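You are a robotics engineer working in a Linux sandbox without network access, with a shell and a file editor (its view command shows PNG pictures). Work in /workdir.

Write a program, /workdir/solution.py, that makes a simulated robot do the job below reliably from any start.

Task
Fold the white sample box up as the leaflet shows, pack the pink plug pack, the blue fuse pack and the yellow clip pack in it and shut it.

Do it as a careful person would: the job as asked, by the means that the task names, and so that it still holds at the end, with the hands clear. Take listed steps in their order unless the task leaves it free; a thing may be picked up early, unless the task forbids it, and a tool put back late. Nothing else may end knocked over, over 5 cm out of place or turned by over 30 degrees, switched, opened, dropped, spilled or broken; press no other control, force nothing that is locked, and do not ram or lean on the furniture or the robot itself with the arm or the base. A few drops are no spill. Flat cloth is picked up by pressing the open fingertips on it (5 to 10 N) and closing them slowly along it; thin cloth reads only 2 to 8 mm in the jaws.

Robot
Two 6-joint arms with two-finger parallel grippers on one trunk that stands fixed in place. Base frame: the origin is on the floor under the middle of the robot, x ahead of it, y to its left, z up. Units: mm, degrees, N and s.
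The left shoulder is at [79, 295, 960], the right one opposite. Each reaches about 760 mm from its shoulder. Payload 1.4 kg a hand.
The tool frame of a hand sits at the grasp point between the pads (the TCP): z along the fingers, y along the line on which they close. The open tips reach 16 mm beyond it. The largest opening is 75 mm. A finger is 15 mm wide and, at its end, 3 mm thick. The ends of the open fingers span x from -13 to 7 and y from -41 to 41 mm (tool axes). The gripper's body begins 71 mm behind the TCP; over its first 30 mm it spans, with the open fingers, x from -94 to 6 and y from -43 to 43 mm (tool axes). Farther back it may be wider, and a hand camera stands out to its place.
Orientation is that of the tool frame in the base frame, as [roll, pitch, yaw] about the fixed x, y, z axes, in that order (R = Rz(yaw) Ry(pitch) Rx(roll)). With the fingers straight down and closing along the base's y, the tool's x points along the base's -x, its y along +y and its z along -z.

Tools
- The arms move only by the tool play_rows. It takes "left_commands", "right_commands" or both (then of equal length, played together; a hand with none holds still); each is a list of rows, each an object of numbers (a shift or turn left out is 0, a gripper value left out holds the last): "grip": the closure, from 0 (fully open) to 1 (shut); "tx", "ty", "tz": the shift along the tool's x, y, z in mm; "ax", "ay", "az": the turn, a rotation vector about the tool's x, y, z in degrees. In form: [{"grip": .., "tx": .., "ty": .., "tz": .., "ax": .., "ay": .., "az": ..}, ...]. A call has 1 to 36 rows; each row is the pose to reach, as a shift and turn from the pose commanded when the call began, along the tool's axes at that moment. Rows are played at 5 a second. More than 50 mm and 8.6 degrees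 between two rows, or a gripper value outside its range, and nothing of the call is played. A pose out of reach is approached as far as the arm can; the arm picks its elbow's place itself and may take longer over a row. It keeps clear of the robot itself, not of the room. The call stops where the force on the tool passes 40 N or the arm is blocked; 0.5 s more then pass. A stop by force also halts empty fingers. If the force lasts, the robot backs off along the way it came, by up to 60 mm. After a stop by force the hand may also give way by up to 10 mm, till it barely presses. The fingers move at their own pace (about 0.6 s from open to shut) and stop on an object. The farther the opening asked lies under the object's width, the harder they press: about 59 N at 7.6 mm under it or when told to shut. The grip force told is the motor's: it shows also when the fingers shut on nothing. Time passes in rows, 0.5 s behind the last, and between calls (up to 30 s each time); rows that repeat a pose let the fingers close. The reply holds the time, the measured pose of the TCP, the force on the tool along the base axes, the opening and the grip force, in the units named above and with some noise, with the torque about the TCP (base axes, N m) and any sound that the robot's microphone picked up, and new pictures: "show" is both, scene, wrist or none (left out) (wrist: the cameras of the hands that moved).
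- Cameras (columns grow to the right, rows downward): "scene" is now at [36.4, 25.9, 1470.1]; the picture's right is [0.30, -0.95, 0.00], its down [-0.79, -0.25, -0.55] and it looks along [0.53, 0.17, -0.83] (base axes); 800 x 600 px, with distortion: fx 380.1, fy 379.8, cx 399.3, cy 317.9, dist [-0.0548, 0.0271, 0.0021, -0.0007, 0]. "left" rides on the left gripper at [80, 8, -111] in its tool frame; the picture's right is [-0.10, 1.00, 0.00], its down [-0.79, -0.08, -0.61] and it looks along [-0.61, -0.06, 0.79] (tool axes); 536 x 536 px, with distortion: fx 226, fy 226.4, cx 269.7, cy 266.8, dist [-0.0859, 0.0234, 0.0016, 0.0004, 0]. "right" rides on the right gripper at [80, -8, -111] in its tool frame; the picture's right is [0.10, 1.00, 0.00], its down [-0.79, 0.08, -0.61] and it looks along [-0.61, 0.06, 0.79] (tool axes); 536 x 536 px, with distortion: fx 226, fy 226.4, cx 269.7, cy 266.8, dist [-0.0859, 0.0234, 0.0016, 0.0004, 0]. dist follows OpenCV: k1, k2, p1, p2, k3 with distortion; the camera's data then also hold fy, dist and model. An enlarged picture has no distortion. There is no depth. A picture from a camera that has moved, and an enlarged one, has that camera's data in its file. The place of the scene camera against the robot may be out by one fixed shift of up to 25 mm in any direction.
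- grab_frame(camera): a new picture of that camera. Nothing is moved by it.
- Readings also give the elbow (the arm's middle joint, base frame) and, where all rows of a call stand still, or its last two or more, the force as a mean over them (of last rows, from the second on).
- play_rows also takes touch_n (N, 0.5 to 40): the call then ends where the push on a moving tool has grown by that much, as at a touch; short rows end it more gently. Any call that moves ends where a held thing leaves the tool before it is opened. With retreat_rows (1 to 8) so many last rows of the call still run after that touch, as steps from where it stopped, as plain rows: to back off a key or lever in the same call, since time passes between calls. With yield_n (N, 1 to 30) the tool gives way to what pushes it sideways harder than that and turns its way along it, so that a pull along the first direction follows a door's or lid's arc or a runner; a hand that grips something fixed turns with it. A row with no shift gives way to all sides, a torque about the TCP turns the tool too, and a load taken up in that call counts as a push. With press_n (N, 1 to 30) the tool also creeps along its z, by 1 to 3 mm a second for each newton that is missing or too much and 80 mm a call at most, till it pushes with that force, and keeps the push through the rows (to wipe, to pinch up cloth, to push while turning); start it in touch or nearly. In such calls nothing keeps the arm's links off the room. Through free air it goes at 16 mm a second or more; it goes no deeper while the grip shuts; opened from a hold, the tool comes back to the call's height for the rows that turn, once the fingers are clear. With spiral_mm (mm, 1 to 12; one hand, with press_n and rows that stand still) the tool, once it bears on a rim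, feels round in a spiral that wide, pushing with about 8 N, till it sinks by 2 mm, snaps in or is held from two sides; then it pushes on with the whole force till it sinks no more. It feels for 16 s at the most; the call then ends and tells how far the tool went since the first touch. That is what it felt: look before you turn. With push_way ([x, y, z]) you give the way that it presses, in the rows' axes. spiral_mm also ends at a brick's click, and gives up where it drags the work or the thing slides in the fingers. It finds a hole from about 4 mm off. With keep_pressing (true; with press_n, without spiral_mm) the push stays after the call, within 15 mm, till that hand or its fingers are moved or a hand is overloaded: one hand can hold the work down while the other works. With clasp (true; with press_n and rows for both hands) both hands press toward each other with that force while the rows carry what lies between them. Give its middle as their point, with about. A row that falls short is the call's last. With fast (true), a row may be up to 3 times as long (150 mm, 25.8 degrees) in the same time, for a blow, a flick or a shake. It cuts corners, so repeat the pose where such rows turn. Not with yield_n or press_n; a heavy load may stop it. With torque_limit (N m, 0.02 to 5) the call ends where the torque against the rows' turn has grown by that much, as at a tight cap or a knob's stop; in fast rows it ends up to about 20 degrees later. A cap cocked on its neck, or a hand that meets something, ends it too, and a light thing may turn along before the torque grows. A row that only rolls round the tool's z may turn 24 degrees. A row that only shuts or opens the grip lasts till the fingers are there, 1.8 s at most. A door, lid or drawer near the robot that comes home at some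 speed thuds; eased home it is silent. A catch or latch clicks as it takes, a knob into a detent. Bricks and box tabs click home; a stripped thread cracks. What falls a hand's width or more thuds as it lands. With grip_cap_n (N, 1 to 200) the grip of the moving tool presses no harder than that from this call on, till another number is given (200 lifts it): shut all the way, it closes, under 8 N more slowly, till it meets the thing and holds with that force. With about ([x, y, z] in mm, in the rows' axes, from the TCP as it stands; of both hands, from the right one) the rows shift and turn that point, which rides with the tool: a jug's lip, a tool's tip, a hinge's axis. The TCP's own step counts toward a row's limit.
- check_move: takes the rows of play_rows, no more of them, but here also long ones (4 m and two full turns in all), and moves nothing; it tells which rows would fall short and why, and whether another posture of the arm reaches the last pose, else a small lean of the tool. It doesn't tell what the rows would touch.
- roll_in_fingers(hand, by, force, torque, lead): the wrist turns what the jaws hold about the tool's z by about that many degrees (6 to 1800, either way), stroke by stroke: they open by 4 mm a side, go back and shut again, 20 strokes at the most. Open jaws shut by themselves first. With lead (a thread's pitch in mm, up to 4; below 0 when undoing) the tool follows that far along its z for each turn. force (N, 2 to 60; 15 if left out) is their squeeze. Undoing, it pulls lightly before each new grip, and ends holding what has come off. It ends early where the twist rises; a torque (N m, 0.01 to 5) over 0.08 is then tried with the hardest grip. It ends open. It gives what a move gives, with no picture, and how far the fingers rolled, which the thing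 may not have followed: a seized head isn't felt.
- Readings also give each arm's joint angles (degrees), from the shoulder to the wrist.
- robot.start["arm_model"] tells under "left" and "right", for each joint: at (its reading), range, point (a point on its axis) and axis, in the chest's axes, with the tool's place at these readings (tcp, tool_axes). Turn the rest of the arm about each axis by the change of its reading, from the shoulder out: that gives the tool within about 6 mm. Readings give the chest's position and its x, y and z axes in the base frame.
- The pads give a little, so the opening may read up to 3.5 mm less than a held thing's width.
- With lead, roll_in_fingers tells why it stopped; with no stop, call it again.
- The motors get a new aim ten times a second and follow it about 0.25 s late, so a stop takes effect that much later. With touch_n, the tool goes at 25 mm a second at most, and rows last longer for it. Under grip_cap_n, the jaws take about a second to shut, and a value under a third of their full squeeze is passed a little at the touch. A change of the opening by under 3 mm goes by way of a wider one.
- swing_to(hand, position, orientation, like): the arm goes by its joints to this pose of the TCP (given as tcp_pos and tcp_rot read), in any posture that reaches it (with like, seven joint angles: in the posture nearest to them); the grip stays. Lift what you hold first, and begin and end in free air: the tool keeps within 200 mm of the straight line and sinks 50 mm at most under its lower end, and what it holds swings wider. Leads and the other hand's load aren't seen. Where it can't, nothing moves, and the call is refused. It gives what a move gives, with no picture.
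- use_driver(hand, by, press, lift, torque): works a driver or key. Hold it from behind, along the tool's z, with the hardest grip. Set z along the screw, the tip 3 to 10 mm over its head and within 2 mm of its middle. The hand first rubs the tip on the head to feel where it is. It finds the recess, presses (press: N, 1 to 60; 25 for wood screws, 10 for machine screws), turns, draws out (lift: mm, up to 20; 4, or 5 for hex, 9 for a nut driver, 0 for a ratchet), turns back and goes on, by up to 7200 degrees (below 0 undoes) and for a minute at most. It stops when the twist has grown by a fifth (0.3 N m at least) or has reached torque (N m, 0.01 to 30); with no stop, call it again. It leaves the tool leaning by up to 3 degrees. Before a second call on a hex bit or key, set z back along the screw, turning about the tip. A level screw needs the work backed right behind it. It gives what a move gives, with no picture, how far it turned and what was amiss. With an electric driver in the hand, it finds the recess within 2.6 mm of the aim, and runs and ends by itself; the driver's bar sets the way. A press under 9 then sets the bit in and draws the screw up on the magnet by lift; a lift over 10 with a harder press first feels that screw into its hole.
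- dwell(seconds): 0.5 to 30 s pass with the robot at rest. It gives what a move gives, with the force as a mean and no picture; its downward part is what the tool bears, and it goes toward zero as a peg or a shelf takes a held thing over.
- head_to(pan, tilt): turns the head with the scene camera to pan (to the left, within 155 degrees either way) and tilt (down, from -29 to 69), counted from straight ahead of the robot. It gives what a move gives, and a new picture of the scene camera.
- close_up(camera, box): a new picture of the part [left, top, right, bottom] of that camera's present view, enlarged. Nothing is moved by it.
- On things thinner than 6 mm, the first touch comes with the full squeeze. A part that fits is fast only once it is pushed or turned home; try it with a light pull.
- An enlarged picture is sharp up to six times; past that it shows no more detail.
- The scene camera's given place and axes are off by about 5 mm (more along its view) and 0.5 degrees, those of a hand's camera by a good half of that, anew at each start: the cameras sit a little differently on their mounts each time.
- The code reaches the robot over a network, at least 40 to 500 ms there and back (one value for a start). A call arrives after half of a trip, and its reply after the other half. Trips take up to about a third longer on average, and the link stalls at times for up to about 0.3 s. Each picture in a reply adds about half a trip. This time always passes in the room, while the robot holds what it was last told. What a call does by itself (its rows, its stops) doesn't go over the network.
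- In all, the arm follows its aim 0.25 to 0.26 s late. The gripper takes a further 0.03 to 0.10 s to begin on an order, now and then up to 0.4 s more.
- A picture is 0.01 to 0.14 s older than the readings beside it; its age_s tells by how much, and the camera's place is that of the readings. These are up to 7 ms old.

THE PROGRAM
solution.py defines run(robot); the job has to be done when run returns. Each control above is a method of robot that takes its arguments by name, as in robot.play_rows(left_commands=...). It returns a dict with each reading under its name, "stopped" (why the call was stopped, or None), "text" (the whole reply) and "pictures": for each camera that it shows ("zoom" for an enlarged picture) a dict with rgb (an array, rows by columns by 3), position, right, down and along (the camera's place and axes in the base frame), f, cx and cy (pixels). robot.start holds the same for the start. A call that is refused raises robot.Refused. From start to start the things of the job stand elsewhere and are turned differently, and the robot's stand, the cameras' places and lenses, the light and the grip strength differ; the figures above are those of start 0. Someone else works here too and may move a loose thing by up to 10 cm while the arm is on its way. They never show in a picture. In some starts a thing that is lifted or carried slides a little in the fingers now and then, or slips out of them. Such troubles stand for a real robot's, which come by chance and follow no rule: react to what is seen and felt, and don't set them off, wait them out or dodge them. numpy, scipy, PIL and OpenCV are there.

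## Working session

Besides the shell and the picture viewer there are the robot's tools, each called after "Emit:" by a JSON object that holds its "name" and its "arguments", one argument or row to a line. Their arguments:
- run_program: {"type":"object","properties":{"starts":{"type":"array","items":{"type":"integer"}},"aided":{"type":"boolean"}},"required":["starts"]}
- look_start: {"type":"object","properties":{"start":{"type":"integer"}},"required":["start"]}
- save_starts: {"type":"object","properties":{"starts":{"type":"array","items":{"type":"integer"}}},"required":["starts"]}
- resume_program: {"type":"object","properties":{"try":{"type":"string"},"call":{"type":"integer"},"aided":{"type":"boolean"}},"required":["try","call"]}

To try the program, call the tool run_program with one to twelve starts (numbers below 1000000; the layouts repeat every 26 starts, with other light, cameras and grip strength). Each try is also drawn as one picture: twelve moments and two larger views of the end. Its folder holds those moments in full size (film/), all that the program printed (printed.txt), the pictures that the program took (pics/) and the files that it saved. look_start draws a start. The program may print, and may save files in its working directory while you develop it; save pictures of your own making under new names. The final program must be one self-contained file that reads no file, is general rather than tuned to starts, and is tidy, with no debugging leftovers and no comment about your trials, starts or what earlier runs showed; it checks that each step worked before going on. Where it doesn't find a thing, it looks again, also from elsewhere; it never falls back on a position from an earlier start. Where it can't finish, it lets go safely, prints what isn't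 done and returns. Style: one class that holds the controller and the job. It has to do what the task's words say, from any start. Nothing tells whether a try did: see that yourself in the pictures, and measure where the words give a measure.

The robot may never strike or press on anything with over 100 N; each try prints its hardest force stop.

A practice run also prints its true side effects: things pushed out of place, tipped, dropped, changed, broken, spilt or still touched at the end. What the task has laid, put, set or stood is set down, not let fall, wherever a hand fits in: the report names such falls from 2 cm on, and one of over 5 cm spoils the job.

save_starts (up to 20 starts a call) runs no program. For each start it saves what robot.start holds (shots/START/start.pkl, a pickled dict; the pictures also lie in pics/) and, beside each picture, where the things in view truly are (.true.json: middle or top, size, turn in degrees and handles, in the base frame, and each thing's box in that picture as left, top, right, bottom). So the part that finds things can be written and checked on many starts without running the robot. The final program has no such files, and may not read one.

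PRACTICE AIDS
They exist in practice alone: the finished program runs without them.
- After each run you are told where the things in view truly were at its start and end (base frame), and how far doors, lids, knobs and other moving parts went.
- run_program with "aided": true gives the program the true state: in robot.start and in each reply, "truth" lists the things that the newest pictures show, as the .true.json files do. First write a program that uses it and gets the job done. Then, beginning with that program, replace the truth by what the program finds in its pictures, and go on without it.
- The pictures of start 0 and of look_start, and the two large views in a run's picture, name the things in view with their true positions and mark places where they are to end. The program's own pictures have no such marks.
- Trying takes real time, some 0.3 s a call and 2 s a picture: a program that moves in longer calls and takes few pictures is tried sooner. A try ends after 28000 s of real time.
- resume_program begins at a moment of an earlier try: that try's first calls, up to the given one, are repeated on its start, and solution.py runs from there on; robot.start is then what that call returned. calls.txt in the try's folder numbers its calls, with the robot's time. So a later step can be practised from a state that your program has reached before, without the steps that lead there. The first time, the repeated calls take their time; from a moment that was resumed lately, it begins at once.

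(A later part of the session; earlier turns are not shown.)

```bash
cd /workdir; ls; wc -l src/*; cat src/00_head.py
```

```text
a_.py
b
ba.pkl
ba.py
ba2.py
build.py
cal2.py
core.py
dev.py
dry.py
dry2.py
ed.py
exp
fy.py
fz.py
gf.py
k.py
kin.py
lg
lk.py
log.txt
mont.py
off.py
pics
pl.py
rect.py
replay.py
runs
shots
solution.py
sq
sqz.py
src
src_ctx10
src_ctx11
src_ctx12
src_ctx13
src_ctx6
src_ctx7
src_ctx9
st.py
start0
stiff.py
tf
tl
top.py
tr
tw.py
vt.py
vt2.py
vt3.py
vt4.py
vt5.py
vt6.py
vt7.py
vt8.py
wm
   290 src/00_head.py
   165 src/10_arm.py
   127 src/15_room.py
   278 src/20_see.py
   218 src/25_look.py
    71 src/30_hold.py
    85 src/35_shift.py
   125 src/40_fold.py
    93 src/45_ears.py
   112 src/50_front.py
   211 src/60_packs.py
    60 src/70_lid.py
    42 src/80_job.py
   148 src/90_dev.py
  2025 total
"""Fold the white sample box, pack the three packs in it and shut it.

Frames: "base" is the robot's; "table" lies in the table top where the flat blank was first seen; "box" rides
on the underside of the box's floor, with y toward the lid and z up. Units are mm, degrees and N.
"""
from functools import cache
from itertools import product

import cv2
import numpy as np
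from numpy.linalg import inv, norm
from scipy.ndimage import map_coordinates
from scipy.optimize import least_squares
from scipy.spatial.distance import cdist
from scipy.spatial.transform import Rotation

HANDS = ("left", "right")

# The arm's links, and its joints' ranges from the shoulder to the wrist.
SHOULDER_OUT, UPPER_ARM, FOREARM, ELBOW_BEND, WRIST_LINK = 20.0, 264.0, 252.2, 13.76, 74.0
WRIST_TO_TCP = np.array([44.0, 0.0, 166.3])
JOINT_LOW = np.array([-140.0, -88.0, 26.0, -88.0, -88.0, -118.0])
JOINT_HIGH = np.array([140.0, 118.0, 175.0, 88.0, 88.0, 118.0])
JOINT_STIFFNESS = np.array([70.0, 70.0, 45.0, 12.5, 10.5, 10.5])  # N m / rad
JOINT_LAG = np.array([0.16, 0.32, 0.28, 0.24, 0.3, 0.27])  # by which friction keeps a joint short of its aim
MOST_GIVE = 102.0  # a call that ends with the hand much farther than this from its aim counts as blocked
PASSING_GIVE = 160.0
MOST_ROWS = 36
ELBOW_STEPS = (9.0, 18.0)  # a row's most for a stretched and for a bent elbow; faster, its friction reads as a force
DOWN = np.diag([-1.0, 1.0, -1.0])
TRUNK_FRONT, TRUNK_TOP = 168.0, 875.0
LEAFLET_LEAN, TABLE_SIDE = 28.0, 80.0
FULL_OPENING = 75.0
TIP = 16.0  # how far the fingertips reach beyond the TCP
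FINGER_BACK = (-22.0, 0.0, 0.0)  # a point between the fingers' slanted backs

# The blank: each panel's parent, a point on its crease, the crease's axis, and its outline when flat.
CARD = 3.0
CREASE_MOMENT = 1.55  # N mm that bend one mm of crease
PANELS = {
    "floor": (None, (0, 0), (1, 0), [(-71.5, -61.5), (71.5, -61.5), (71.5, 61.5), (-71.5, 61.5)]),
    "front": ("floor", (0, -61.5), (-1, 0), [(-72.8, -61.5), (-72.8, -104.6), (72.8, -104.6), (72.8, -61.5)]),
    "rim": ("front", (0, -104.6), (-1, 0), [(-68.7, -104.6), (-68.7, -111.3), (68.7, -111.3), (68.7, -104.6)]),
    "inner": ("rim", (0, -111.3), (-1, 0),
              [(-68.7, -111.3), (-66, -151.1), (-56.7, -151.1), (-54.7, -154), (-23.7, -154), (-21.7, -151.1),
               (21.7, -151.1), (23.7, -154), (54.7, -154), (56.7, -151.1), (66, -151.1), (68.7, -111.3)]),
    "back": ("floor", (0, 61.5), (1, 0), [(71.5, 61.5), (71.5, 104.7), (-71.5, 104.7), (-71.5, 61.5)]),
    "lid": ("back", (0, 104.7), (1, 0), [(67, 104.7), (67, 217.6), (-67, 217.6), (-67, 104.7)]),
    "flap": ("lid", (0, 217.6), (1, 0), [(62.3, 217.6), (50.7, 252), (-50.7, 252), (-62.3, 217.6)]),
}
for _side, _s in (("far", 1), ("near", -1)):
    for _name, _parent, _point, _axis, _outline in (
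            ("side", "floor", (71.5, 0), (0, -1), [(71.5, -58.2), (114.5, -58.2), (114.5, 58.2), (71.5, 58.2)]),
            ("front ear", _side + " side", (94, -58.2), (-1, 0),
             [(75.6, -58.2), (75.6, -113), (103, -113), (112.6, -93), (112.6, -58.2)]),
            ("back ear", _side + " side", (94, 58.2), (1, 0),
             [(112.6, 58.2), (112.6, 88), (103, 108.4), (75.6, 108.4), (75.6, 58.2)]),
            ("wing", "lid", (67, 161), (0, -1),
             [(67, 111), (74, 112.7), (80, 116.8), (87, 123.7), (94, 134.7), (102, 149), (102, 197.2), (67, 210.2)])):
        PANELS[_side + " " + _name] = (_parent, (_s * _point[0], _point[1]), (_axis[0], _s * _axis[1]),
                                       [(_s * x, y) for x, y in _outline][::_s])
MOST_BEND = {"front": 91, "rim": 92, "back": 91, "lid": 98, "near side": 92, "far side": 92}
SLOTS = [[(x, -56.5), (x, -52), (x + 37, -52), (x + 37, -56.5)] for x in (-57.5, 20.5)]

# The packs: each one's size, and two mixes of red, green and blue that are both large for its colour alone.
PACKS = {"pink plug pack": ((62, 36, 19), [(2, -2, 0), (0, -5, 6)]),
         "blue fuse pack": ((50, 30, 18), [(-1, 0, 1), (0, -2, 2)]),
         "yellow clip pack": ((55, 40, 19), [(0, 0.8, -0.8), (-2, 3, 0)])}
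# Where they go in the box, each with its turn; mirrored will do as well. They have to leave room for the wings and flap.
BERTHS = {"pink plug pack": (25, 23, 0), "blue fuse pack": (26, -23, 0), "yellow clip pack": (-36, 3, 90)}
STOWAGE = [(-63.5, -48), (63.5, -48), (63.5, 56), (-63.5, 56)]
CROWDED_BEYOND, CROWD_HEIGHT = 320.0, 75.0  # this far before the blank's floor, other things stand among the packs
CORNERS = np.array(list(product((-1, 1), repeat=3)))

# How light things look; two that are only one step apart may look alike.
CUT, BACKGROUND, STEEP, LEVEL = range(4)

# Pinching a panel: its width and the places along its crease that suit; the forces down, inward and of the grip.
PINCHES = {"near side": (43, (0, 22, -22, 45, -45)), "far side": (43, (0, 22, -22, 45, -45)),
           "near wing": (35, (-10, 3, -27)), "far wing": (35, (10, -3, 27)),
           "flap": (34.4, (0, 20, -20, 38, -38)), "rim": (46.5, (0,))}
PINCH_PUSH, PINCH_PULL, PINCH_GRIP = 22.0, 10.0, 15.0
TILTS = (0, 15, -15, 30, -30)
EAR_SWEEPS = {"far back ear": 153.0, "near back ear": 147.0, "far front ear": 138.0, "near front ear": 138.0}

# Strokes across a crease: the inner fingertip's place (outward, up), the inward roll, the opening, the push (inward,
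# down), how near the hand has to come, and how many seconds it stays.
LOOSELY = 99.0


def by_outer_tip(out, up, roll, opening, *others):
    return out - opening * np.cos(np.radians(roll)), up - opening * np.sin(np.radians(roll)), roll, opening, *others


def by_flap(back, rise, flap, off, opening, *others):
    """A row with the outer fingertip some way off the flap, at some angles of the back wall, the lid's rise and the flap."""
    tip = np.exp(1j * np.radians([90, back, 180 - rise, 180 - rise + flap])) @ [1.5, 43.2, 112.9, 21.5 - (1.5 + off) * 1j]
    return by_outer_tip(-123 - tip.real, tip.imag, rise - 65, opening, *others)


# The front wall: feeling for the table; getting under the wall's end and lifting it; pushing that end over or, if it is
# bent far, taking it between the fingers; squeezing the two walls together; pulling the inner one down into the slots.
FEEL_TABLE = [(108, 25, -45, 0, 0, 0, LOOSELY, 0), (101, 10, -45, 0, 0, 0, 3, 0), (101, 0, -45, 0, 0, 2, LOOSELY, 0)]
WEDGE = [(99, 3.7, -45, 0, 0, 0, 1.7, 0), (81, 4.2, -45, 0, 1, 0, 6, 0), (66, 20, -45, 0, 2.5, -1.5, 12, 0),
         (56, 38, -42, 0, 3, -1.5, 10, 0), (46, 50, -38, 0, 2, -1.5, 10, 0), (31, 61, -34, 0, 2, -1, 10, 0),
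         (14, 68, -30, 0, 2, 0, 10, 0), (-4, 68, -28, 0, 2.5, 1, 6, 1), (20, 68, -30, 0, 0, 0, LOOSELY, 0),
         (64, 62, -35, 0, 0, 0, LOOSELY, 0)]
PUSH_OVER = [(70, 58, -35, 0, 0, 0, LOOSELY, 0), (31, 59, -34, 10, 1, 0, 8, 0), (14, 66, -29, 20, 1.5, 0, 8, 0),
             (-2, 67, -24, 25, 2, 1, 5, 0), (-13, 64, -22, 25, 3, 2.5, 4, 0), (-17, 56, -22, 25, 3, 7, LOOSELY, 0),
             by_outer_tip(4, 39, -20, 25, 1.5, 8, LOOSELY, 1)]
TUCK = [by_outer_tip(*row) for row in (
    (4, 43, -22, 24, 4, 1.5, LOOSELY, 1.4), (4, 38, -24, 23, 3.5, 8, LOOSELY, 0.6), (3.5, 33, -25, 22, 3, 10, LOOSELY, 1),
    (3.5, 28, -20, 23, 2.5, 10, LOOSELY, 6), (3.5, 19, 0, 28.2, 1.5, 7, LOOSELY, 6), (3.5, 6, 0, 28.2, 1, 4, 4, 0.6))]
FORK = [by_outer_tip(*row) for row in (
    (85, 50, -48, 20, 0, 0, LOOSELY, 0), (58, 20, -50, 20, 0, 0, 3, 0), (40, 27, -50, 20, 1, 0, 8, 0),
    (25, 33, -50, 20, 1.5, 0, 9, 0), (14, 35, -50, 20, 2.5, 0, 9, 0), (5, 35, -48, 30, 4, 0, 4, 0),
    (3, 36, -35, 30, 5, 0, LOOSELY, 0), (3, 37, -18, 22, 4.5, 2, LOOSELY, 0.6), (3, 36, -14, 22, 3.5, 6, LOOSELY, 0))]
FORK_DOWN = [by_outer_tip(*row) for row in (
    (3, 38, -14, 22, 4.5, 1, LOOSELY, 1.4), (3, 35, 0, 18, 4, 8, LOOSELY, 20), (3.5, 20, 0, 20, 2, 6, LOOSELY, 0.6),
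    (3.5, 6, 0, 20, 1, 4, 4, 0.6))]
ASTRIDE = [by_outer_tip(*row) for row in ((10, 66, 0, 40, 0, 0, LOOSELY, 0), (8, 7, 0, 36, 0, 0, 3, 0))]
SQUEEZE = [by_outer_tip(*row) for row in (
    (2.5, 6, 0, 17, 0, 0, LOOSELY, 0.6), (-3, 6, 0, 0, 0, 0, LOOSELY, 1.6), (4, 7, 0, 16, 0, 0, LOOSELY, 0.6),
    (5, 22, 0, 18, 0, 0, 4, 0))]
PULL_DOWN = [(-3, 22, 0, 0, 0, 0, LOOSELY, 1.4), (-3, 16, 0, 0, 0, 12, LOOSELY, 1), (-3, 11, 0, 0, 0, 18, LOOSELY, 1),
             (-3, 7, 0, 0, 0, 25, LOOSELY, 2)]
LEAVE_WALL = [by_outer_tip(*row) for row in (
    (-3, 7, 0, 0, 0, 12, LOOSELY, 1), (-3, 7, 0, 0, 0, 1, LOOSELY, 0), (10, 9, 0, 32, 0, 0, LOOSELY, 0.6),
    (14, 64, 0, 55, 0, 0, LOOSELY, 0))]
PRESS_RIM = [(-5, 58, 0, 0, 0, 0, 1.5, 0), (-5, 50, 0, 0, 0, 0, 1.5, 0), (-5, 46, 0, 0, 0, 2, LOOSELY, 0),
             (-5, 46, 0, 0, 0, 10, LOOSELY, 0.4), (-5, 46, 0, 0, 0, 20, LOOSELY, 1), (-5, 60, 0, 0, 0, 0, LOOSELY, 0)]

# The lid. The right hand tips the box by its front wall, keeps it from sliding, and then takes the lid's corner
# between its fingertips to fold the flap in. The left hand gets under the lid, turns it over, and then backs the box.
CLAMP = [(-17, 62, 0, 27, 0, 0, LOOSELY, 0), (-17, 52, 0, 27, 0, 0, 2.5, 0), (-17, 27, 0, 27, 0, 0, 3, 0),
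         (-3.3, 27, 0, 0, 0, 0, LOOSELY, 1)]
TIP_BOX = [(3.4, 31, -14, 0, 0, -1.5, LOOSELY, 0)]
HOLD_BOX = [(-3.3, 27, 0, 0, 0, 0, 2, 0), (-3.3, 27, 0, 0, 0, 12, LOOSELY, 0)]
STOP_FRONT = [by_outer_tip(*row) for row in (
    (-3.3, 27, 0, 0, 1.5, 0, LOOSELY, 0), (2, 27, 0, 24, 1, 0, LOOSELY, 0.6), (2, 40, -5, 28, 1, 0, LOOSELY, 0),
    (2.5, 38, -25, 38, 1.5, 0, LOOSELY, 0), (3.5, 35, -48, 36, 1.5, 0, LOOSELY, 0), (3.5, 35, -48, 22, 1.5, 0, LOOSELY, 0.4))]
UNDER_LID = [(188, 44, -45, 0, 0, 0, LOOSELY, 0), (180, 10, -45, 0, 0, 0, 4, 0), (130, 14, -45, 0, 0, 0, 9, 0),
             (122, 45, -45, 0, 0, -1.5, 9, 0)]
LIFT_LID = [(102, 76, -45, 0, 1, -1, 9, 0), (74, 94, -43, 0, 1, -1, 9, 0), (44, 101, -40, 0, 1.5, 0, 9, 0),
            (10, 102, -40, 0, 2, 0, 6, 0), (-12, 100, -42, 0, 2, 0.5, 6, 2), (50, 94, -42, 0, 0, 0, LOOSELY, 0),
            (88, 70, -45, 0, 0, 0, LOOSELY, 0), (140, 55, -45, 0, 0, 0, LOOSELY, 0)]
UNDER_BACK = [(140, 44, -45, 0, 0, 0, LOOSELY, 0), (80, 14, -45, 0, 0, 0, 6, 0), (28, 14, -45, 0, 0.5, 0, 4, 0),
              (24, 24, -45, 0, 1, -2, LOOSELY, 0)]
LIFT_BACK = [(20, 27, -43, 0, 4, -4, 4, 0), (12, 31, -38, 0, 5, -2, 4, 0), (4, 34, -30, 0, 6, 0, 3, 6),
             (40, 22, -45, 0, 0, 0, LOOSELY, 0), (140, 40, -45, 0, 0, 0, LOOSELY, 0)]
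TURN_LID = [(165, 55, -45, 0, 0, 0, LOOSELY, 0), (112, 58, -45, 0, 0, 0, LOOSELY, 0), (88, 92, -43, 0, 0.5, 0, 9, 0),
            (54, 116, -40, 0, 1, 0, 9, 0), (6, 127, -40, 0, 1.5, 0, 9, 0), (-28, 124, -42, 0, 2, 1, 6, 0),
            (-54, 112, -34, 0, 1.5, 1.5, 9, 0), (-70, 92, -28, 0, 1, 2, 3.5, 0)]
STOP_BACK = [(-62, 112, -28, 0, 0, 0, LOOSELY, 0), (30, 100, -12, 0, 0, 0, LOOSELY, 0), (30, 8, -8, 0, 0, 0, 3, 0),
             (12, 4, -8, 0, 0, 0, 2, 0), (12, -2, -8, 0, 0, 3, LOOSELY, 0), (12, 0, -8, 0, 0, 15, LOOSELY, 0)]
TAKE_FLAP = [by_outer_tip(34, 50, -48, 22, 0, 0, LOOSELY, 0), (30, 110, -45, 22, 0, 0, LOOSELY, 0),
             by_flap(91, 32, 58, 22, 34, 0, 0, LOOSELY, 0), by_flap(91, 32, 58, 9, 34, 0, 0, 2, 0),
             by_flap(91, 32, 64, 0, 34, 1.3, 2.2, LOOSELY, 0)]
FOLD_FLAP = [by_flap(89, 31, 74, 0, 34, 2.2, 2.5, 3, 0), by_flap(86, 28, 87, 0, 30.5, 3.2, 2.6, 3, 0),
             by_flap(86, 25, 98, 0, 27, 4, 2.6, 2.5, 0), by_flap(86, 21, 107, 0, 27, 4.8, 2.4, 2, 0),
             by_flap(86, 17, 107, 0, 27, 4.8, 2.2, 2.5, 0), by_flap(86, 13.5, 104, 0, 27, 4.2, 2, LOOSELY, 0)]
PRESS_LID = [by_outer_tip(*row) for row in (
    (-9, 48, -38, 30.5, 1, 2, LOOSELY, 0), (-6.5, 47, -25, 34, 0, 2.5, 3, 0), (-6.5, 46.5, -10, 34, 0, 4, LOOSELY, 0),
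    (-6.5, 46, -2.5, 34, 0, 9, LOOSELY, 3), (-6.5, 46, -2.5, 34, 0, 0, LOOSELY, 0), (-6.5, 75, 0, 34, 0, 0, LOOSELY, 0))]

# Who works at which crease and which way round; the rows and the spots on the table that a step needs room for.
AT_FRONT, AT_BACK = ("right", "front", 1), ("left", "back", -1)
STRADDLES = {"front": ({AT_FRONT: [WEDGE[0], PUSH_OVER[3], FORK[1], TUCK[-1], PRESS_RIM[0]]},
                       [(0, -140, 5), (0, -165, 5), (0, -182, 20), (0, 25, 0)]),
             "lid": ({AT_FRONT: [CLAMP[0], TAKE_FLAP[1], TAKE_FLAP[2], FOLD_FLAP[-1], PRESS_LID[-1]],
                      AT_BACK: [UNDER_LID[0], TURN_LID[4], TURN_LID[-1], STOP_BACK[1], STOP_BACK[-1]]}, [(0, 75, 0)])}


class Stuck(Exception):
    """A step that could not be done."""


class Astray(Stuck):
    """An attempt that was broken off; it may be made again after a new look."""


def other(hand):
    return HANDS[hand == "left"]


def turn(axis, angles):
    """The rotation about x, y or z by an angle, or by each of many."""
    k, angles = "xyz".index(axis), np.radians(angles)
    i, j = (k + 1) % 3, (k + 2) % 3
    matrix = np.zeros(np.shape(angles) + (3, 3))
    matrix[..., k, k], matrix[..., i, i], matrix[..., j, j] = 1.0, np.cos(angles), np.cos(angles)
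    matrix[..., j, i], matrix[..., i, j] = np.sin(angles), -np.sin(angles)
    return matrix


def pose(position=(0, 0, 0), rotation=np.eye(3)):
    position, rotation = np.asarray(position, float), np.asarray(rotation, float)
    matrix = np.zeros(np.broadcast_shapes(position.shape[:-1], rotation.shape[:-2]) + (4, 4))
    matrix[..., :3, :3], matrix[..., :3, 3], matrix[..., 3, 3] = rotation, position, 1.0
    return matrix


def from_step(step):
    """The pose of a shift and a rotation vector."""
    step = np.array(step, float)
    return pose(step[..., :3], Rotation.from_rotvec(step[..., 3:], degrees=True).as_matrix())


def to_step(matrix):
    return np.concatenate([matrix[..., :3, 3], Rotation.from_matrix(matrix[..., :3, :3]).as_rotvec(degrees=True)], -1)


def placed(points, rotation, point_in_tool):
    """The tool poses that bring a point of the tool to given points."""
    return pose(np.asarray(points, float) - (rotation @ np.asarray(point_in_tool, float)[..., None])[..., 0], rotation)


def apply(matrix, points):
    return np.asarray(points, float) @ matrix[:3, :3].T + matrix[:3, 3]


def unit(vectors):
    vectors = np.asarray(vectors, float)
    return vectors / np.maximum(norm(vectors, axis=-1, keepdims=True), 1e-9)


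def moved_by(matrices, points):
    """Some points, as each of many poses moves them."""
    return np.asarray(points, float) @ np.swapaxes(matrices[..., :3, :3], -1, -2) + matrices[..., None, :3, 3]


def borders(outline):
    """The lines (a, b, c) around an outline's convex hull, with ax + by + c below zero inside."""
    corners = cv2.convexHull(np.float32(outline)[:, :2].copy())[:, 0].astype(float)
    normals = unit(np.roll(corners, -1, 0) - corners)[:, ::-1] * [1, -1]
    return np.c_[normals, -(corners * normals).sum(1)]


def outside(outline, points):
    """How far points lie outside an outline's convex hull, seen from above."""
    lines = borders(outline)
    return (points[..., :2] @ lines[:, :2].T + lines[:, 2]).max(-1)


def apart(one, other):
    """How unlike two poses are, with a degree weighed like a millimetre."""
    return norm(to_step(inv(one) @ other))


# Out of the scene camera's view; from there the left hand's camera sees the box from its end.
PARKED = {"left": pose([320, 400, 1000], turn("z", -64) @ turn("y", -40) @ DOWN),
          "right": pose([230, -430, 1000], turn("z", 42) @ DOWN)}


class BoxJob:
    """The controller and the job."""

    def __init__(self, robot):
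        self.robot = robot
        self.reading = robot.start
        chest = np.array(robot.start["chest position"])
        self.shoulder = {h: chest + [*robot.start["arm_model"][h]["point"][0][:2], 0.0] for h in HANDS}
        self.command = {h: self.read_pose(h) for h in HANDS}
        self.aimed = {h: self.inverse(h, self.command[h]) for h in HANDS}
        self.lead = {h: np.zeros(6) for h in HANDS}
        self.sag = {h: np.zeros(6) for h in HANDS}
        self.opening = {h: FULL_OPENING for h in HANDS}
        self.holder = None
        self.unsure = set()
        self.joint_error = {h: np.zeros(6) for h in HANDS}
        self.arm_base = {h: pose() for h in HANDS}
        self.mount = {h: inv(self.read_pose(h)) @ self.camera_pose(robot.start["pictures"][h]) for h in HANDS}
        self.mount_error = {h: np.zeros(6) for h in HANDS}
        self.sightings = {h: [] for h in HANDS}
        self.sighted_at = {}
        self.tip_rays = {}
        self.lens = dict(robot.start["pictures"])
        self.scene_base = pose()
        self.table = pose()
        self.box = pose()
        self.leaflet = pose()
        self.angle = dict.fromkeys(PANELS, 0.0)
        self.ground = self.box_points()
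        self.packs = {}
        self.set_down = set()
        self.clear = 0.0
        self.clicks = 0
        self.presses_home = 0
        self.setbacks = 0
```

```bash
cd /workdir; cat src/50_front.py; cat tf; cat fy.py
```

```text
    # ---------------------------------------------------------------- working across a crease

    def straddling(self, way, rows):
        """Poses and aims of a hand that closes across a crease.

        A row holds the place of the inner fingertip (outward, up), the inward roll, the opening, and the push
        (inward, down).
        """
        hand, crease, flip, tilt = way
        out, up, roll, opening, inward, down = np.array([row[:6] for row in rows], float).T
        upright, zero = turn("x", tilt) @ turn("z", 90 * flip) @ DOWN, 0 * roll
        inner = np.c_[zero + np.clip(-40 * upright[2, 0], -6, 7), flip * opening / 2, zero + TIP]
        tools = crease[..., None, :, :] @ placed(np.c_[out, zero, up], turn("y", -roll) @ upright, inner)
        return tools, self.pushing(hand, tools, np.c_[-inward, zero, -down] @ inv(crease[..., :3, :3]), inner)

    def straddle_room(self, way, rows):
        tools, aims = self.straddling(way, rows)
        return np.minimum(self.reach_room(way[0], tools) - 3, self.reach_room(way[0], aims)).min(-1)

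    def straddle_way(self, step, post):
        """A hand, its crease and its way round, with the tilt that suits a step best."""
        (hand, panel, flip), rows = post, STRADDLES[step][0][post]

        def merit(way):
            bulk = self.bulk(hand, self.straddling(way, rows)[0], 30)
            return min(self.straddle_room(way, rows), self.world_gap(bulk).min() + 10, 15) - 0.25 * abs(way[3] - 8 * flip)

        return max(((hand, self.crease_frame(panel), flip, tilt) for tilt in range(-32, 33, 4)), key=merit)

    def follow(self, way, rows, **options):
        """Go through rows under light loads, and make up for what the soft arm falls short by.

        Each row also tells how near the hand has to come, and how many seconds it stays. Card that slides between
        the fingers stops both arms; they then go on. Returns by how much the last row was missed.
        """
        hand, extra, hold = way[0], np.zeros(3), inv(self.box) @ self.aim(other(way[0]))
        for tool, aim, (_, _, _, opening, _, down, near, stay) in zip(*self.straddling(way, rows), rows):
            extra = extra * (near < LOOSELY or down > 0)
            for _ in range(4):
                if not self.move(hand, [pose(extra) @ aim], 12.0, opening, int(5 * stay), **options):
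                    if "left the tool" not in self.reading["stopped"]:
                        raise Astray("the %s hand was stopped" % hand)
                    self.push(other(hand), [hold], 12.0)
                    continue
                miss = apply(tool, (0, 0, TIP)) - self.tip(hand)
                extra = np.clip(extra + np.clip(0.6 * miss, -5, 5) * (1, 1, near < LOOSELY), -16, 16)
                if norm(miss) < near:
                    break
            miss = norm(apply(tool, (0, 0, TIP)) - self.tip(hand))
            if miss > near + 12:
                raise Astray("something was in the %s hand's way" % hand)
        return miss

    def begin(self, way, rows, go, **options):
        """Go to the first of some rows, and follow the others."""
        go(way[0], self.straddling(way, rows)[0][0], rows[0][3])
        self.follow(way, rows[1:], **options)

    # ---------------------------------------------------------------- the front wall

    def hold_floor(self, way, rows, go):
        """Press the box's floor down with the left hand, clear of some rows of the right one."""
        stroke = 0, "right", *self.straddling(way, rows), [row[3] for row in rows]
        self.hold_for([stroke], [(0, 15), (0, 25), (0, 35)], 16, [{}], go)

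    def lift_front(self):
        """Get under the front wall's bent end and raise the wall; it sinks back about halfway."""
        self.make_room("front")
        way = self.straddle_way("front", AT_FRONT)
        self.hold_floor(way, WEDGE, self.approach)
        self.begin(way, FEEL_TABLE, self.travel)
        level = np.clip(self.tip("right") - apply(self.straddling(way, FEEL_TABLE)[0][-1], (0, 0, TIP)), -2, 6)[2]
        self.follow(way, [(out, up + level, *rest) for out, up, *rest in WEDGE])
        self.angle["front"] = 46

    def roll_front(self):
        """Roll the front wall's end over the ears and down into the box, till its tabs click into their slots.

        The ears of sagging sides stand too high for the rim, so the left hand first keeps the sides upright. Upright
        sides pinch the inner wall, so it then goes over to the floor.
        """
        self.make_room("front")
        way, caught = self.straddle_way("front", AT_FRONT), self.front_caught()
        if caught:
            self.hold_floor(way, ASTRIDE, self.approach)
            self.begin(way, ASTRIDE, self.travel, grip_cap_n=40)
        else:
            over, down = (FORK, FORK_DOWN) if self.bent("rim") > 62 else (PUSH_OVER, TUCK)
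            self.press_ears(["far back ear", "near back ear"], 16)
            self.begin(way, over, self.travel, grip_cap_n=40)
            self.angle.update({"front": 90, "rim": 90, "near side": 88, "far side": 88, "near front ear": 90, "far front ear": 90})
            self.hold_floor(way, down, self.travel)
            self.follow(way, down)
        self.follow(way, SQUEEZE)
        self.follow(way, PULL_DOWN, grip_cap_n=13)
        self.follow(way, LEAVE_WALL, grip_cap_n=40)
        self.follow(way, PRESS_RIM)
        self.presses_home += caught

    def front_caught(self):
        """Whether the front wall stands, as it does only with its tabs in the slots."""
        return self.angle["front"] > 76 and self.bent("rim") > 100

    def front_locked(self):
        """Whether the wall stands, and its tabs were heard to click or else were pressed home twice more."""
        return self.front_caught() and max(self.clicks, self.presses_home) >= 2

    def fold_front(self):
        self.bend("rim", 80, 1, 11, "front")
        self.repeat(self.lift_front, ["rim", "front"], lambda: self.angle["front"] > 35, 5, "the box's front wall would not rise")
        self.repeat(self.roll_front, ["rim", "front"], self.front_locked, 8, "the box's front wall would not lock")
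        self.angle.update(front=90, rim=90)
#!/bin/bash
# front trace: tf RUN from to
./tr $1 $2 $3 | grep -v 'glance\|way ' | sed 's/front=/f/; s/rim=/r/; s/inner=/i/; s/NFE=/E/; s/FFE=//; s/NS=/S/; s/FS=//; s/play_rows.*\[.\(stopped\|heard\)/\1/; s/follow \(.\).*\[/== \1 [/; s/ F \[/[/; s/stopped in row//' | cut -c1-${4:-76} | paste - - | expand -t 80 | sed 's/   */ | /'
import sys,glob,re
for d in sorted(glob.glob('runs/'+sys.argv[1])):
    L=open(d+'/log.txt').read().split('press 2')[1:]
    for a in [a for a in L if 'follow' in a]:
        a='follow'+a.split('follow',1)[1].split(' LOOK ')[0]
        out=[]
        for k,st in enumerate(a.split('follow')[1:]):
            T=[]
            for l in st.split('\n'):
                m=re.match(r'# (\d+) +r \[ *(\S+) +(\S+) +(\S+) *\] F \[ *(\S+) +(\S+) +(\S+) *\] w(\d+)(.*)',l)
                if m:
                    g=dict(re.findall(r'(\w+)=(-?\d+)',m[9])); T.append(('%s+%s'%(g.get('rim','?'),g.get('inner','?')),'(%s,%s)'%(g.get('NS','?'),g.get('FS','?')))); n=m[1]
            if not T: continue
            if k==0 and len(sys.argv)>2: out.append(' '.join(dict.fromkeys(t[0] for t in T))+T[-1][1]); break
            out.append(''.join(T[-1]))
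        if len(sys.argv)<3 or len(out[0].split('+')[0])<2: print(d[14:],n,' '.join(out))
```

```bash
cd /workdir; python3 fy.py '076_*'; echo; python3 fy.py '076_*' x
```

```text
52 358 70+35(92,92) 96+57(90,90) 70+105(88,88) 81+99(89,89) 80+98(89,89) 92+88(89,89)
53 369 70+11(92,88) 97+56(90,90) 70+108(88,88) 84+97(89,89) 83+96(89,89) 84+96(89,89)
54 379 70+39(92,91) 94+61(90,90) 70+108(88,88) 84+97(89,89) 83+96(89,89) 90+89(89,89)
55 362 71+19(92,89) 97+59(90,90) 78+101(88,88) 79+101(88,88) 80+99(88,88) 81+98(89,89)
56 372 68+47(92,90) 96+61(90,90) 70+108(88,88) 80+100(89,89) 80+99(89,89) 80+99(89,89)
57 257 10+15(92,90) 15+15(86,86)
57 386 68+30(92,92) 96+61(90,90) 70+108(88,88) 80+100(88,88) 80+99(88,88) 80+99(89,89)
58 401 15+7(92,90) 39+7(86,86)
58 456 24+7(92,89) 60+7(85,85)
58 509 44+7(92,90) 93+7(90,90)
58 563 102+12(92,90) 107+11(91,91)
58 620 103+12(92,92) 87+25(90,90)
58 677 100+15(92,91) 84+30(90,90)
58 736 98+18(92,91) 84+32(91,92)
58 793 96+20(92,91) 70+50(90,90)
59 375 70+31(92,88) 96+61(90,90) 76+103(88,88) 84+97(89,89) 83+96(89,89) 83+96(89,89)
60 313 24+101(92,90) 19+128(86,86) 22+117(86,86)
60 431 23+111(92,91) 39+123(87,87) 40+117(87,87) 61+118(88,88) 34+75(81,79) 31+75(81,79)
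60 495 34+80(92,90) 32+74(81,92)
60 591 35+81(92,88) 33+75(81,78) 33+75(81,78) 33+75(81,92) 28+67(81,79) 28+67(81,79)
60 687 34+79(92,90) 32+75(81,78) 32+75(81,78) 32+75(81,92) 28+67(81,79) 28+67(81,79)
60 785 34+78(92,89) 33+76(81,79) 33+76(81,79) 33+76(81,92) 28+67(81,79) 28+67(81,79)
60 887 34+77(92,90) 33+76(81,79) 33+76(81,78) 33+76(81,92) 29+68(81,79) 29+68(81,79)
60 996 35+80(92,88) 32+75(81,79) 30+71(81,78) 30+71(81,92) 28+67(81,79) 28+67(81,79)
61 384 73+15(92,88) 93+62(89,89) 78+101(88,88) 83+97(89,89) 83+96(89,89) 86+93(89,89)
62 351 71+33(92,92) 96+59(90,90) 70+108(88,88) 80+100(88,88) 80+99(89,88) 89+90(89,89)
64 337 69+21(92,92) 98+31(90,90)
64 399 100+18(92,91) 99+17(91,90)
64 499 74+24(92,90) 97+61(90,90) 73+90(88,88) 74+97(88,88) 55+58(84,84) 56+58(84,85)
64 604 72+75(92,90) 79+100(88,88) 80+99(88,89) 82+99(89,89) 81+98(89,89) 82+97(89,89)

52 291 5+16 6+17 14+26 14+28 15+28 50+33 70+35(92,92)
54 310 2+17 3+18 11+29 37+38 70+39(92,91)
56 291 4+24 6+27 10+34 11+34 10+33 23+48 68+47(92,90)
57 236 6+16 8+17 11+19 12+19 10+15(92,90)
57 298 6+16 7+16 12+20 12+21 28+30 68+30(92,92)
59 291 3+14 4+14 5+15 11+22 34+30 70+31(92,88)
60 274 6+24 8+28 12+36 22+52 24+101(92,90)
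62 290 7+15 8+15 9+16 16+23 32+33 71+33(92,92)
```

```bash
cd /workdir; cat src/40_fold.py src/45_ears.py; cat tr
```

```text
    # ---------------------------------------------------------------- folding a panel with one hand

    @staticmethod
    def crease_frame(panel, along=0.0):
        """A frame on the table under a panel's crease, with x toward its free edge."""
        _, point, axis, _ = PANELS[panel]
        return pose([*point, 0], turn("z", np.degrees(np.arctan2(axis[0], -axis[1])))) @ pose([0, along, 0])

    def pinch_poses(self, way, inset, rows, most=MOST_GIVE):
        """Poses and aims of a hand whose inner fingertip stands on the card, inset from a crease.

        A row holds the inward roll, the opening, the tip's height over the card, the push down, the pull inward
        and the share of the push that the outer fingertip bears.
        """
        hand, crease, flip, tilt = way
        roll, opening, height, down, inward, share = np.array(rows, float).T
        upright, zero = turn("x", tilt) @ turn("z", 90 * flip) @ DOWN, 0 * roll
        inner = np.c_[zero + np.clip(-40 * upright[2, 0], -6, 7), flip * opening / 2, zero + TIP]
        lift = CARD + height + 2 * np.sin(np.radians(np.maximum(roll, 0)))
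        tools = crease[..., None, :, :] @ placed(np.c_[zero - inset, zero, lift], turn("y", -roll) @ upright, inner)
        forces = np.c_[-inward, zero, -down] @ inv(crease[..., :3, :3])
        return tools, self.pushing(hand, tools, forces, inner - np.outer(share * flip * opening, [0, 1, 0]), most)

    def pinch_room(self, way, inset, rows):
        """The poses of a pinch, and how much room the arm has at each."""
        tools, aims = self.pinch_poses(way, inset, rows, PASSING_GIVE)
        tips = self.ground_room(moved_by(way[1], [(-inset, 0, 0), (FULL_OPENING - inset + 2, 0, 1)])).min(-1, keepdims=True)
        return tools, np.minimum(np.minimum(self.reach_room(way[0], tools) - 3, self.reach_room(way[0], aims)), tips)

    def pinch_strength(self, way, inset):
        """The share of a pinch's usual forces that the soft arm can bring up."""
        tools, aims = self.pinch_poses(way, inset, [(0, FULL_OPENING, 0, PINCH_PUSH, PINCH_PULL, 0)], np.inf)
        return min(1.0, 0.85 * PASSING_GIVE / norm((aims - tools)[0, :3, 3]))

    @staticmethod
    def pinched_angle(width, inset, roll, opening):
        """How far a panel is bent when the outer finger bears on it."""
        beyond = opening - inset * np.cos(np.radians(roll)) - CARD / 2
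        if beyond > 0:
            return roll + np.degrees(np.arccos(min(beyond / width, 1)))
        return roll + 90 + np.degrees(np.arctan2(-beyond, inset * np.sin(np.radians(roll)) + CARD))

    def plan_pinch(self, panel, inset, openings):
        """How far a pinch can roll, and the hand, place, way round and tilt that suit it best."""
        rolls, ears_count = np.arange(-2, 31, 4), panel != "rim" and self.angle["far back ear"] > 45
        others = [n for n in self.raised() if (ears_count if n.endswith(" ear") else not self.rides_on(n, [panel]))]
        rows = [(r, openings[int(r > 10)], 0, PINCH_PUSH, PINCH_PULL, 0) for r in rolls]
        best = (-np.inf, 0, None)
        choices = list(product(TILTS, HANDS, enumerate(PINCHES[panel][1]), (1, -1)))
        for (tilt, hand, (rank, along), flip), whim in zip(choices, self.whims(len(choices))):
            way = hand, self.crease_frame(panel, along), flip, tilt
            heading = (inv(self.box @ way[1]) @ self.where(hand))[1, 0]
            bonus = whim + 3 * (hand == "left") - flip * heading - 0.7 * rank - 0.25 * abs(tilt - 22 * flip * (panel == "rim"))
            if 35 + bonus <= best[0]:
                continue
            tools, room = self.pinch_room(way, inset, rows)
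            if room[0] > 0:
                bulk = self.bulk(hand, tools, openings[1])
                room = np.min([room, self.world_gap(bulk) - 3] + [self.card_gap(bulk, [n]) - 3 for n in others], 0)
            top = rolls[np.cumprod(room > 0) > 0].max(initial=-99)
            score = min(top, 30) + min(room[0], 20) / 4 + bonus + 20 * (self.pinch_strength(way, inset) - 1)
            if score > best[0]:
                best = (score, top, way)
        return best[1:]

    def pinch(self, panel, goal, seconds):
        """Stand one fingertip beside a crease, take the panel's edge with the other, and roll and close the hand.

        The edge slides up the pad, and lets the jaws close, only once the panel stands steeply between them.
        """
        width, bent = PINCHES[panel][0], max(self.bent(panel), 0)
        rise = np.sin(np.radians(bent))
        edge = width * np.cos(np.radians(bent)) + CARD / 2 * rise
        inset = min(FULL_OPENING - 5 - edge, width + 6)
        span, wide, push = inset + edge, FULL_OPENING, np.interp(bent, (20, 50), (PINCH_PUSH, 17))
        top, way = self.plan_pinch(panel, inset, (span, span - 10 - 40 * rise))
        if top < 14:
            raise Astray("the box's %s is out of reach" % panel)

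        def aims_for(rows, most=MOST_GIVE):
            return list(self.pinch_poses(way, inset, rows, most)[1])

        steep = np.degrees(np.arcsin(min(rise + inset / width * np.sin(np.radians(top)), 1)))
        jammed = inset * np.cos(np.radians(top)) + width * np.cos(np.radians(steep))
        shut = max((w for w in range(4, 66) if self.pinched_angle(width, inset, top, w) >= goal), default=4)
        hand, shut = way[0], max(shut, (jammed - 9) * (steep < 32))
        likely = np.interp(steep, (35, 62), (max(jammed, shut), shut))
        above, *landing = self.pinch_poses(way, inset - 4.5, [(-2.3, wide, z, 0, 0, 0) for z in (12 + width * rise, 4, 0, -4, -9)])[0]
        self.approach(hand, above, wide)
        self.push(hand, landing + aims_for([(-2.3, wide, 0, 0.8 * push, 2, 0.35)]), 12.0)

        rolls, pull = np.linspace(3, top, 2 + int(top / 8)), np.interp(bent, (15, 30), (PINCH_PULL, 0.6 * PINCH_PULL))
        rows = [(-2.3, span, 0, push, pull * t, 0.45 - 0.3 * t) for t in (0.4, 0.6, 0.7, 0.8, 0.9, 1)]
        rows += [(r, max(span - r * (0.3 + 0.8 * rise), likely), 0, push, np.interp(r, (10, 25), (pull, 4)), -0.1) for r in rolls]
        aims = aims_for(rows, np.r_[[MOST_GIVE] * 5, np.interp([0, *rolls], (10, 25), (PASSING_GIVE, 125))][:, None])
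        aims += aims_for([(top, max(likely, shut + 8), 0, push, 2, 0)] * 6)
        grip = PINCH_GRIP * self.pinch_strength(way, inset)
        release = aims_for([(top, w, 0, down, 0, 0) for w, down in (((likely + wide) / 2, 16), (wide, 14), (wide, 12), (wide, 8), (wide, 0))])
        if steep > 66:
            self.push(hand, aims + aims_for([(top, shut, 0, 14, 2, 0)], 70), 40.0, shut, grip_cap_n=grip)
            self.wait(seconds)
            self.push(hand, release, 40.0, wide)
        else:
            aims += aims[-1:] * (MOST_ROWS - len(self.rows_for(hand, aims + release, 40.0, 0)[0]))
            self.push(hand, aims + release, 40.0, [shut] * len(aims) + [wide] * len(release), grip_cap_n=grip)
        self.push(hand, aims_for([(top - 8, wide, 15, 0, 0, 0), (0, wide, 65, 0, 0, 0)]))

    def bent(self, panel):
        """How far a panel is bent; the narrow rim counts with both its creases."""
        return self.angle[panel] * (1 + (panel == "rim"))

    def bend(self, panel, goal, seconds, enough, *later):
        """Bend a panel toward one angle, for some seconds, till it springs back no farther than to another.

        Each time it falls just short, it is bent farther and a little less will do.
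        """
        def act():
            close.append(self.bent(panel) > 0.9 * enough)
            self.make_room(panel, *later)
            self.pinch(panel, goal + 4 * sum(close), seconds)

        close = []
        self.repeat(act, [panel], lambda: self.bent(panel) >= enough * 0.98 ** sum(close), 10,
                    "the box's %s would not fold up" % panel)

    # ---------------------------------------------------------------- the ears

    def against(self, panel, angles, rotations, point, opening=0.0):
        """Poses in which the fingers touch a panel's outer face with their tip by a point of it, and where they touch."""
        frame, balls = self.panel_pose(panel, angles), self.finger_balls(opening)
        local = placed([*point, 0], frame[:3, :3].T @ rotations, (0, 0, TIP))
        centres = moved_by(local, balls[:, :3])
        depths = centres[..., 2] + balls[:, 3] - 3 * np.maximum(outside(PANELS[panel][3], centres) - 2, 0)
        local[..., 2, 3] -= depths.max(-1)
        return frame @ local, np.take_along_axis(centres, depths.argmax(-1)[..., None, None], -2)[..., 0, :2]

    def ear_courses(self, ear):
        """The stages of an ear's sweep, the courses on which shut fingers can do it, and their merits.

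        The fingers have to bear low on the ear and far from its crease, or the side tips inward and the ear jams.
        """
        side, (x, y), _, _ = PANELS[ear]
        angles = np.linspace(15, EAR_SWEEPS[ear], 8)
        stages = [{ear: -14}, {ear: 0}] + [{ear: a, side: np.interp(a, (55, 140), (84, 72))} for a in angles]
        way, lean, spin = (a.ravel() for a in np.meshgrid(np.arange(0, 360, 20), np.arange(8, 57, 8), np.arange(0, 360, 20)))
        rotations = turn("z", way) @ turn("y", lean) @ turn("z", spin) @ DOWN
        tools, touches = (np.stack(a, 1) for a in zip(*[
            self.against(ear, s, rotations, (np.sign(x) * np.interp(s[ear], (40, 100), (84, 87)), y + 35 * np.sign(y)))
            for s in stages]))
        tools[..., 2, 3] += np.maximum(7.5 - moved_by(tools, [(0, 0, TIP)])[..., 0, 2], 0)
        heights, radii = np.moveaxis(abs(touches[:, 2:] - (np.sign(x) * 71.5, y)), -1, 0)
        tipping = (heights * np.cos(np.radians(angles)) / radii).max(1)
        merits = 0.5 * np.minimum(radii.min(1), 32) - 0.1 * lean - 30 * tipping
        good = np.flatnonzero((tipping < 0.75) & (radii.min(1) > 22))
        good = good[self.card_gap(self.bulk(HANDS[y < 0], tools[good], 0), [side, "floor"]).min(1) > 3]
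        return stages, tools[good], merits[good]

    def ear_room(self, ear, courses):
        """How much room the hand at an ear's end of the box has on some courses, and over their ends."""
        tools = np.concatenate([courses[:, ::3], pose([0, 0, 50]) @ courses[:, [0, -6]]], 1)
        return self.hand_room(HANDS["front" in ear], tools, 0).min(1)

    def ear_strokes(self, ear):
        """The strokes that sweep an ear inward, best first, and some stages of the sweep."""
        hand, (stages, tools, merits) = HANDS["front" in ear], self.ear_courses(ear)
        aims = self.pushing(hand, tools, [self.panel_pose(ear, s)[:3, 2] * 1.7 * (s[ear] > 0) for s in stages])
        room = self.ear_room(ear, tools)
        merits = merits + np.minimum(room, 15) + self.whims(len(room))
        return [(merits[k], hand, tools[k], aims[k], np.zeros(len(stages))) for k in np.argsort(-merits) if room[k] > -4], stages[3::2]

    def sweep_ear(self, ear):
        """Sweep an ear far into the box, so that it stays across the box's end."""
        end, (strokes, stages) = np.sign(PANELS[ear][1][1]), self.ear_strokes(ear)
        hand, tools, aims, _ = self.hold_for(strokes, [(0, -end * y) for y in (40, 85, 130)], 12, stages, self.approach)
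        self.travel(hand, pose([0, 0, 45]) @ tools[0], 0)
        self.push(hand, aims, 12.0)
        self.wait(7)
        self.move(hand, [*tools[:-7:-1], pose([0, 0, 50]) @ tools[-6]], 15.0)

    def fold_ear(self, ear, *later):
        def act():
            self.make_room(ear, *later)
            self.sweep_ear(ear)

        self.repeat(act, [ear, PANELS[ear][0]], lambda: self.angle[ear] >= 74, 5, "the box's %s would not fold in" % ear)

    def ear_press(self, ears):
        """Poses and openings in which the left fingers' backs press one or both back ears down from above.

        Each finger goes along with its ear's tip, which moves inward as the ear pulls its side upright.
        """
        points = np.array([[apply(self.panel_pose(e, {PANELS[e][0]: a}), (np.sign(PANELS[e][1][0]) * 107, 100, CARD / 2))
                            for a in np.linspace(self.angle[PANELS[e][0]], 93, 3)] for e in ears])[:, [0, 0, 0, 0, 0, 1, 1, 2, 2]]
        middles, openings = points.mean(0), np.clip(np.ptp(points[..., 0], axis=0) - 3, 0, FULL_OPENING)
        middles[0, 2] += 16
        plans = []
        for spin, lean in product(range(-24, 25, 12), (40, 34)):
            tools = placed(middles, turn("z", spin) @ turn("x", -lean) @ turn("z", 90) @ DOWN, FINGER_BACK)
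            room = min(self.reach_room("left", tools).min(), self.world_gap(self.bulk("left", tools, 0)).min() + 8, 15)
            plans.append((room - 0.3 * abs(spin) + 0.4 * lean, tools))
        return max(plans, key=lambda p: p[0])[1], list(openings)

    def press_ears(self, ears, force):
        """Hold one or both sides upright by their back ears, and keep the ears from swinging out meanwhile."""
        (above, *tools), openings = self.ear_press(ears)
        self.approach("left", above, openings[0])
        forces = np.outer([0, 0.6, 0.65, 0.7, 0.75, 0.8, 0.9, 1], [0, -0.12 * force, -force])
        self.push("left", self.pushing("left", np.array(tools), forces, FINGER_BACK), 8.0, openings[1:])
        self.holder = "left"

    def right_side(self, side):
        """Press a side upright that has sagged while its ears were folded."""
        def act():
            self.press_ears([side.replace("side", "back ear")], 8)
            self.wait(4)

        self.repeat(act, [side], lambda: self.angle[side] >= 75, 2, None)

#!/bin/bash
grep '^#\|stopp\|block\|click\|thud' runs/$1/log.txt | awk -v a=$2 -v b=$3 '{n=($1=="#")?$2:$1; if (n+0>0) c=n+0; if (c>=a && c<=b) print}' | sed 's/^# //; s/\[ */[/g; s/  */ /g; s/\. / /g; s/\.\]/]/g' | cut -c1-${W:-170}
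```

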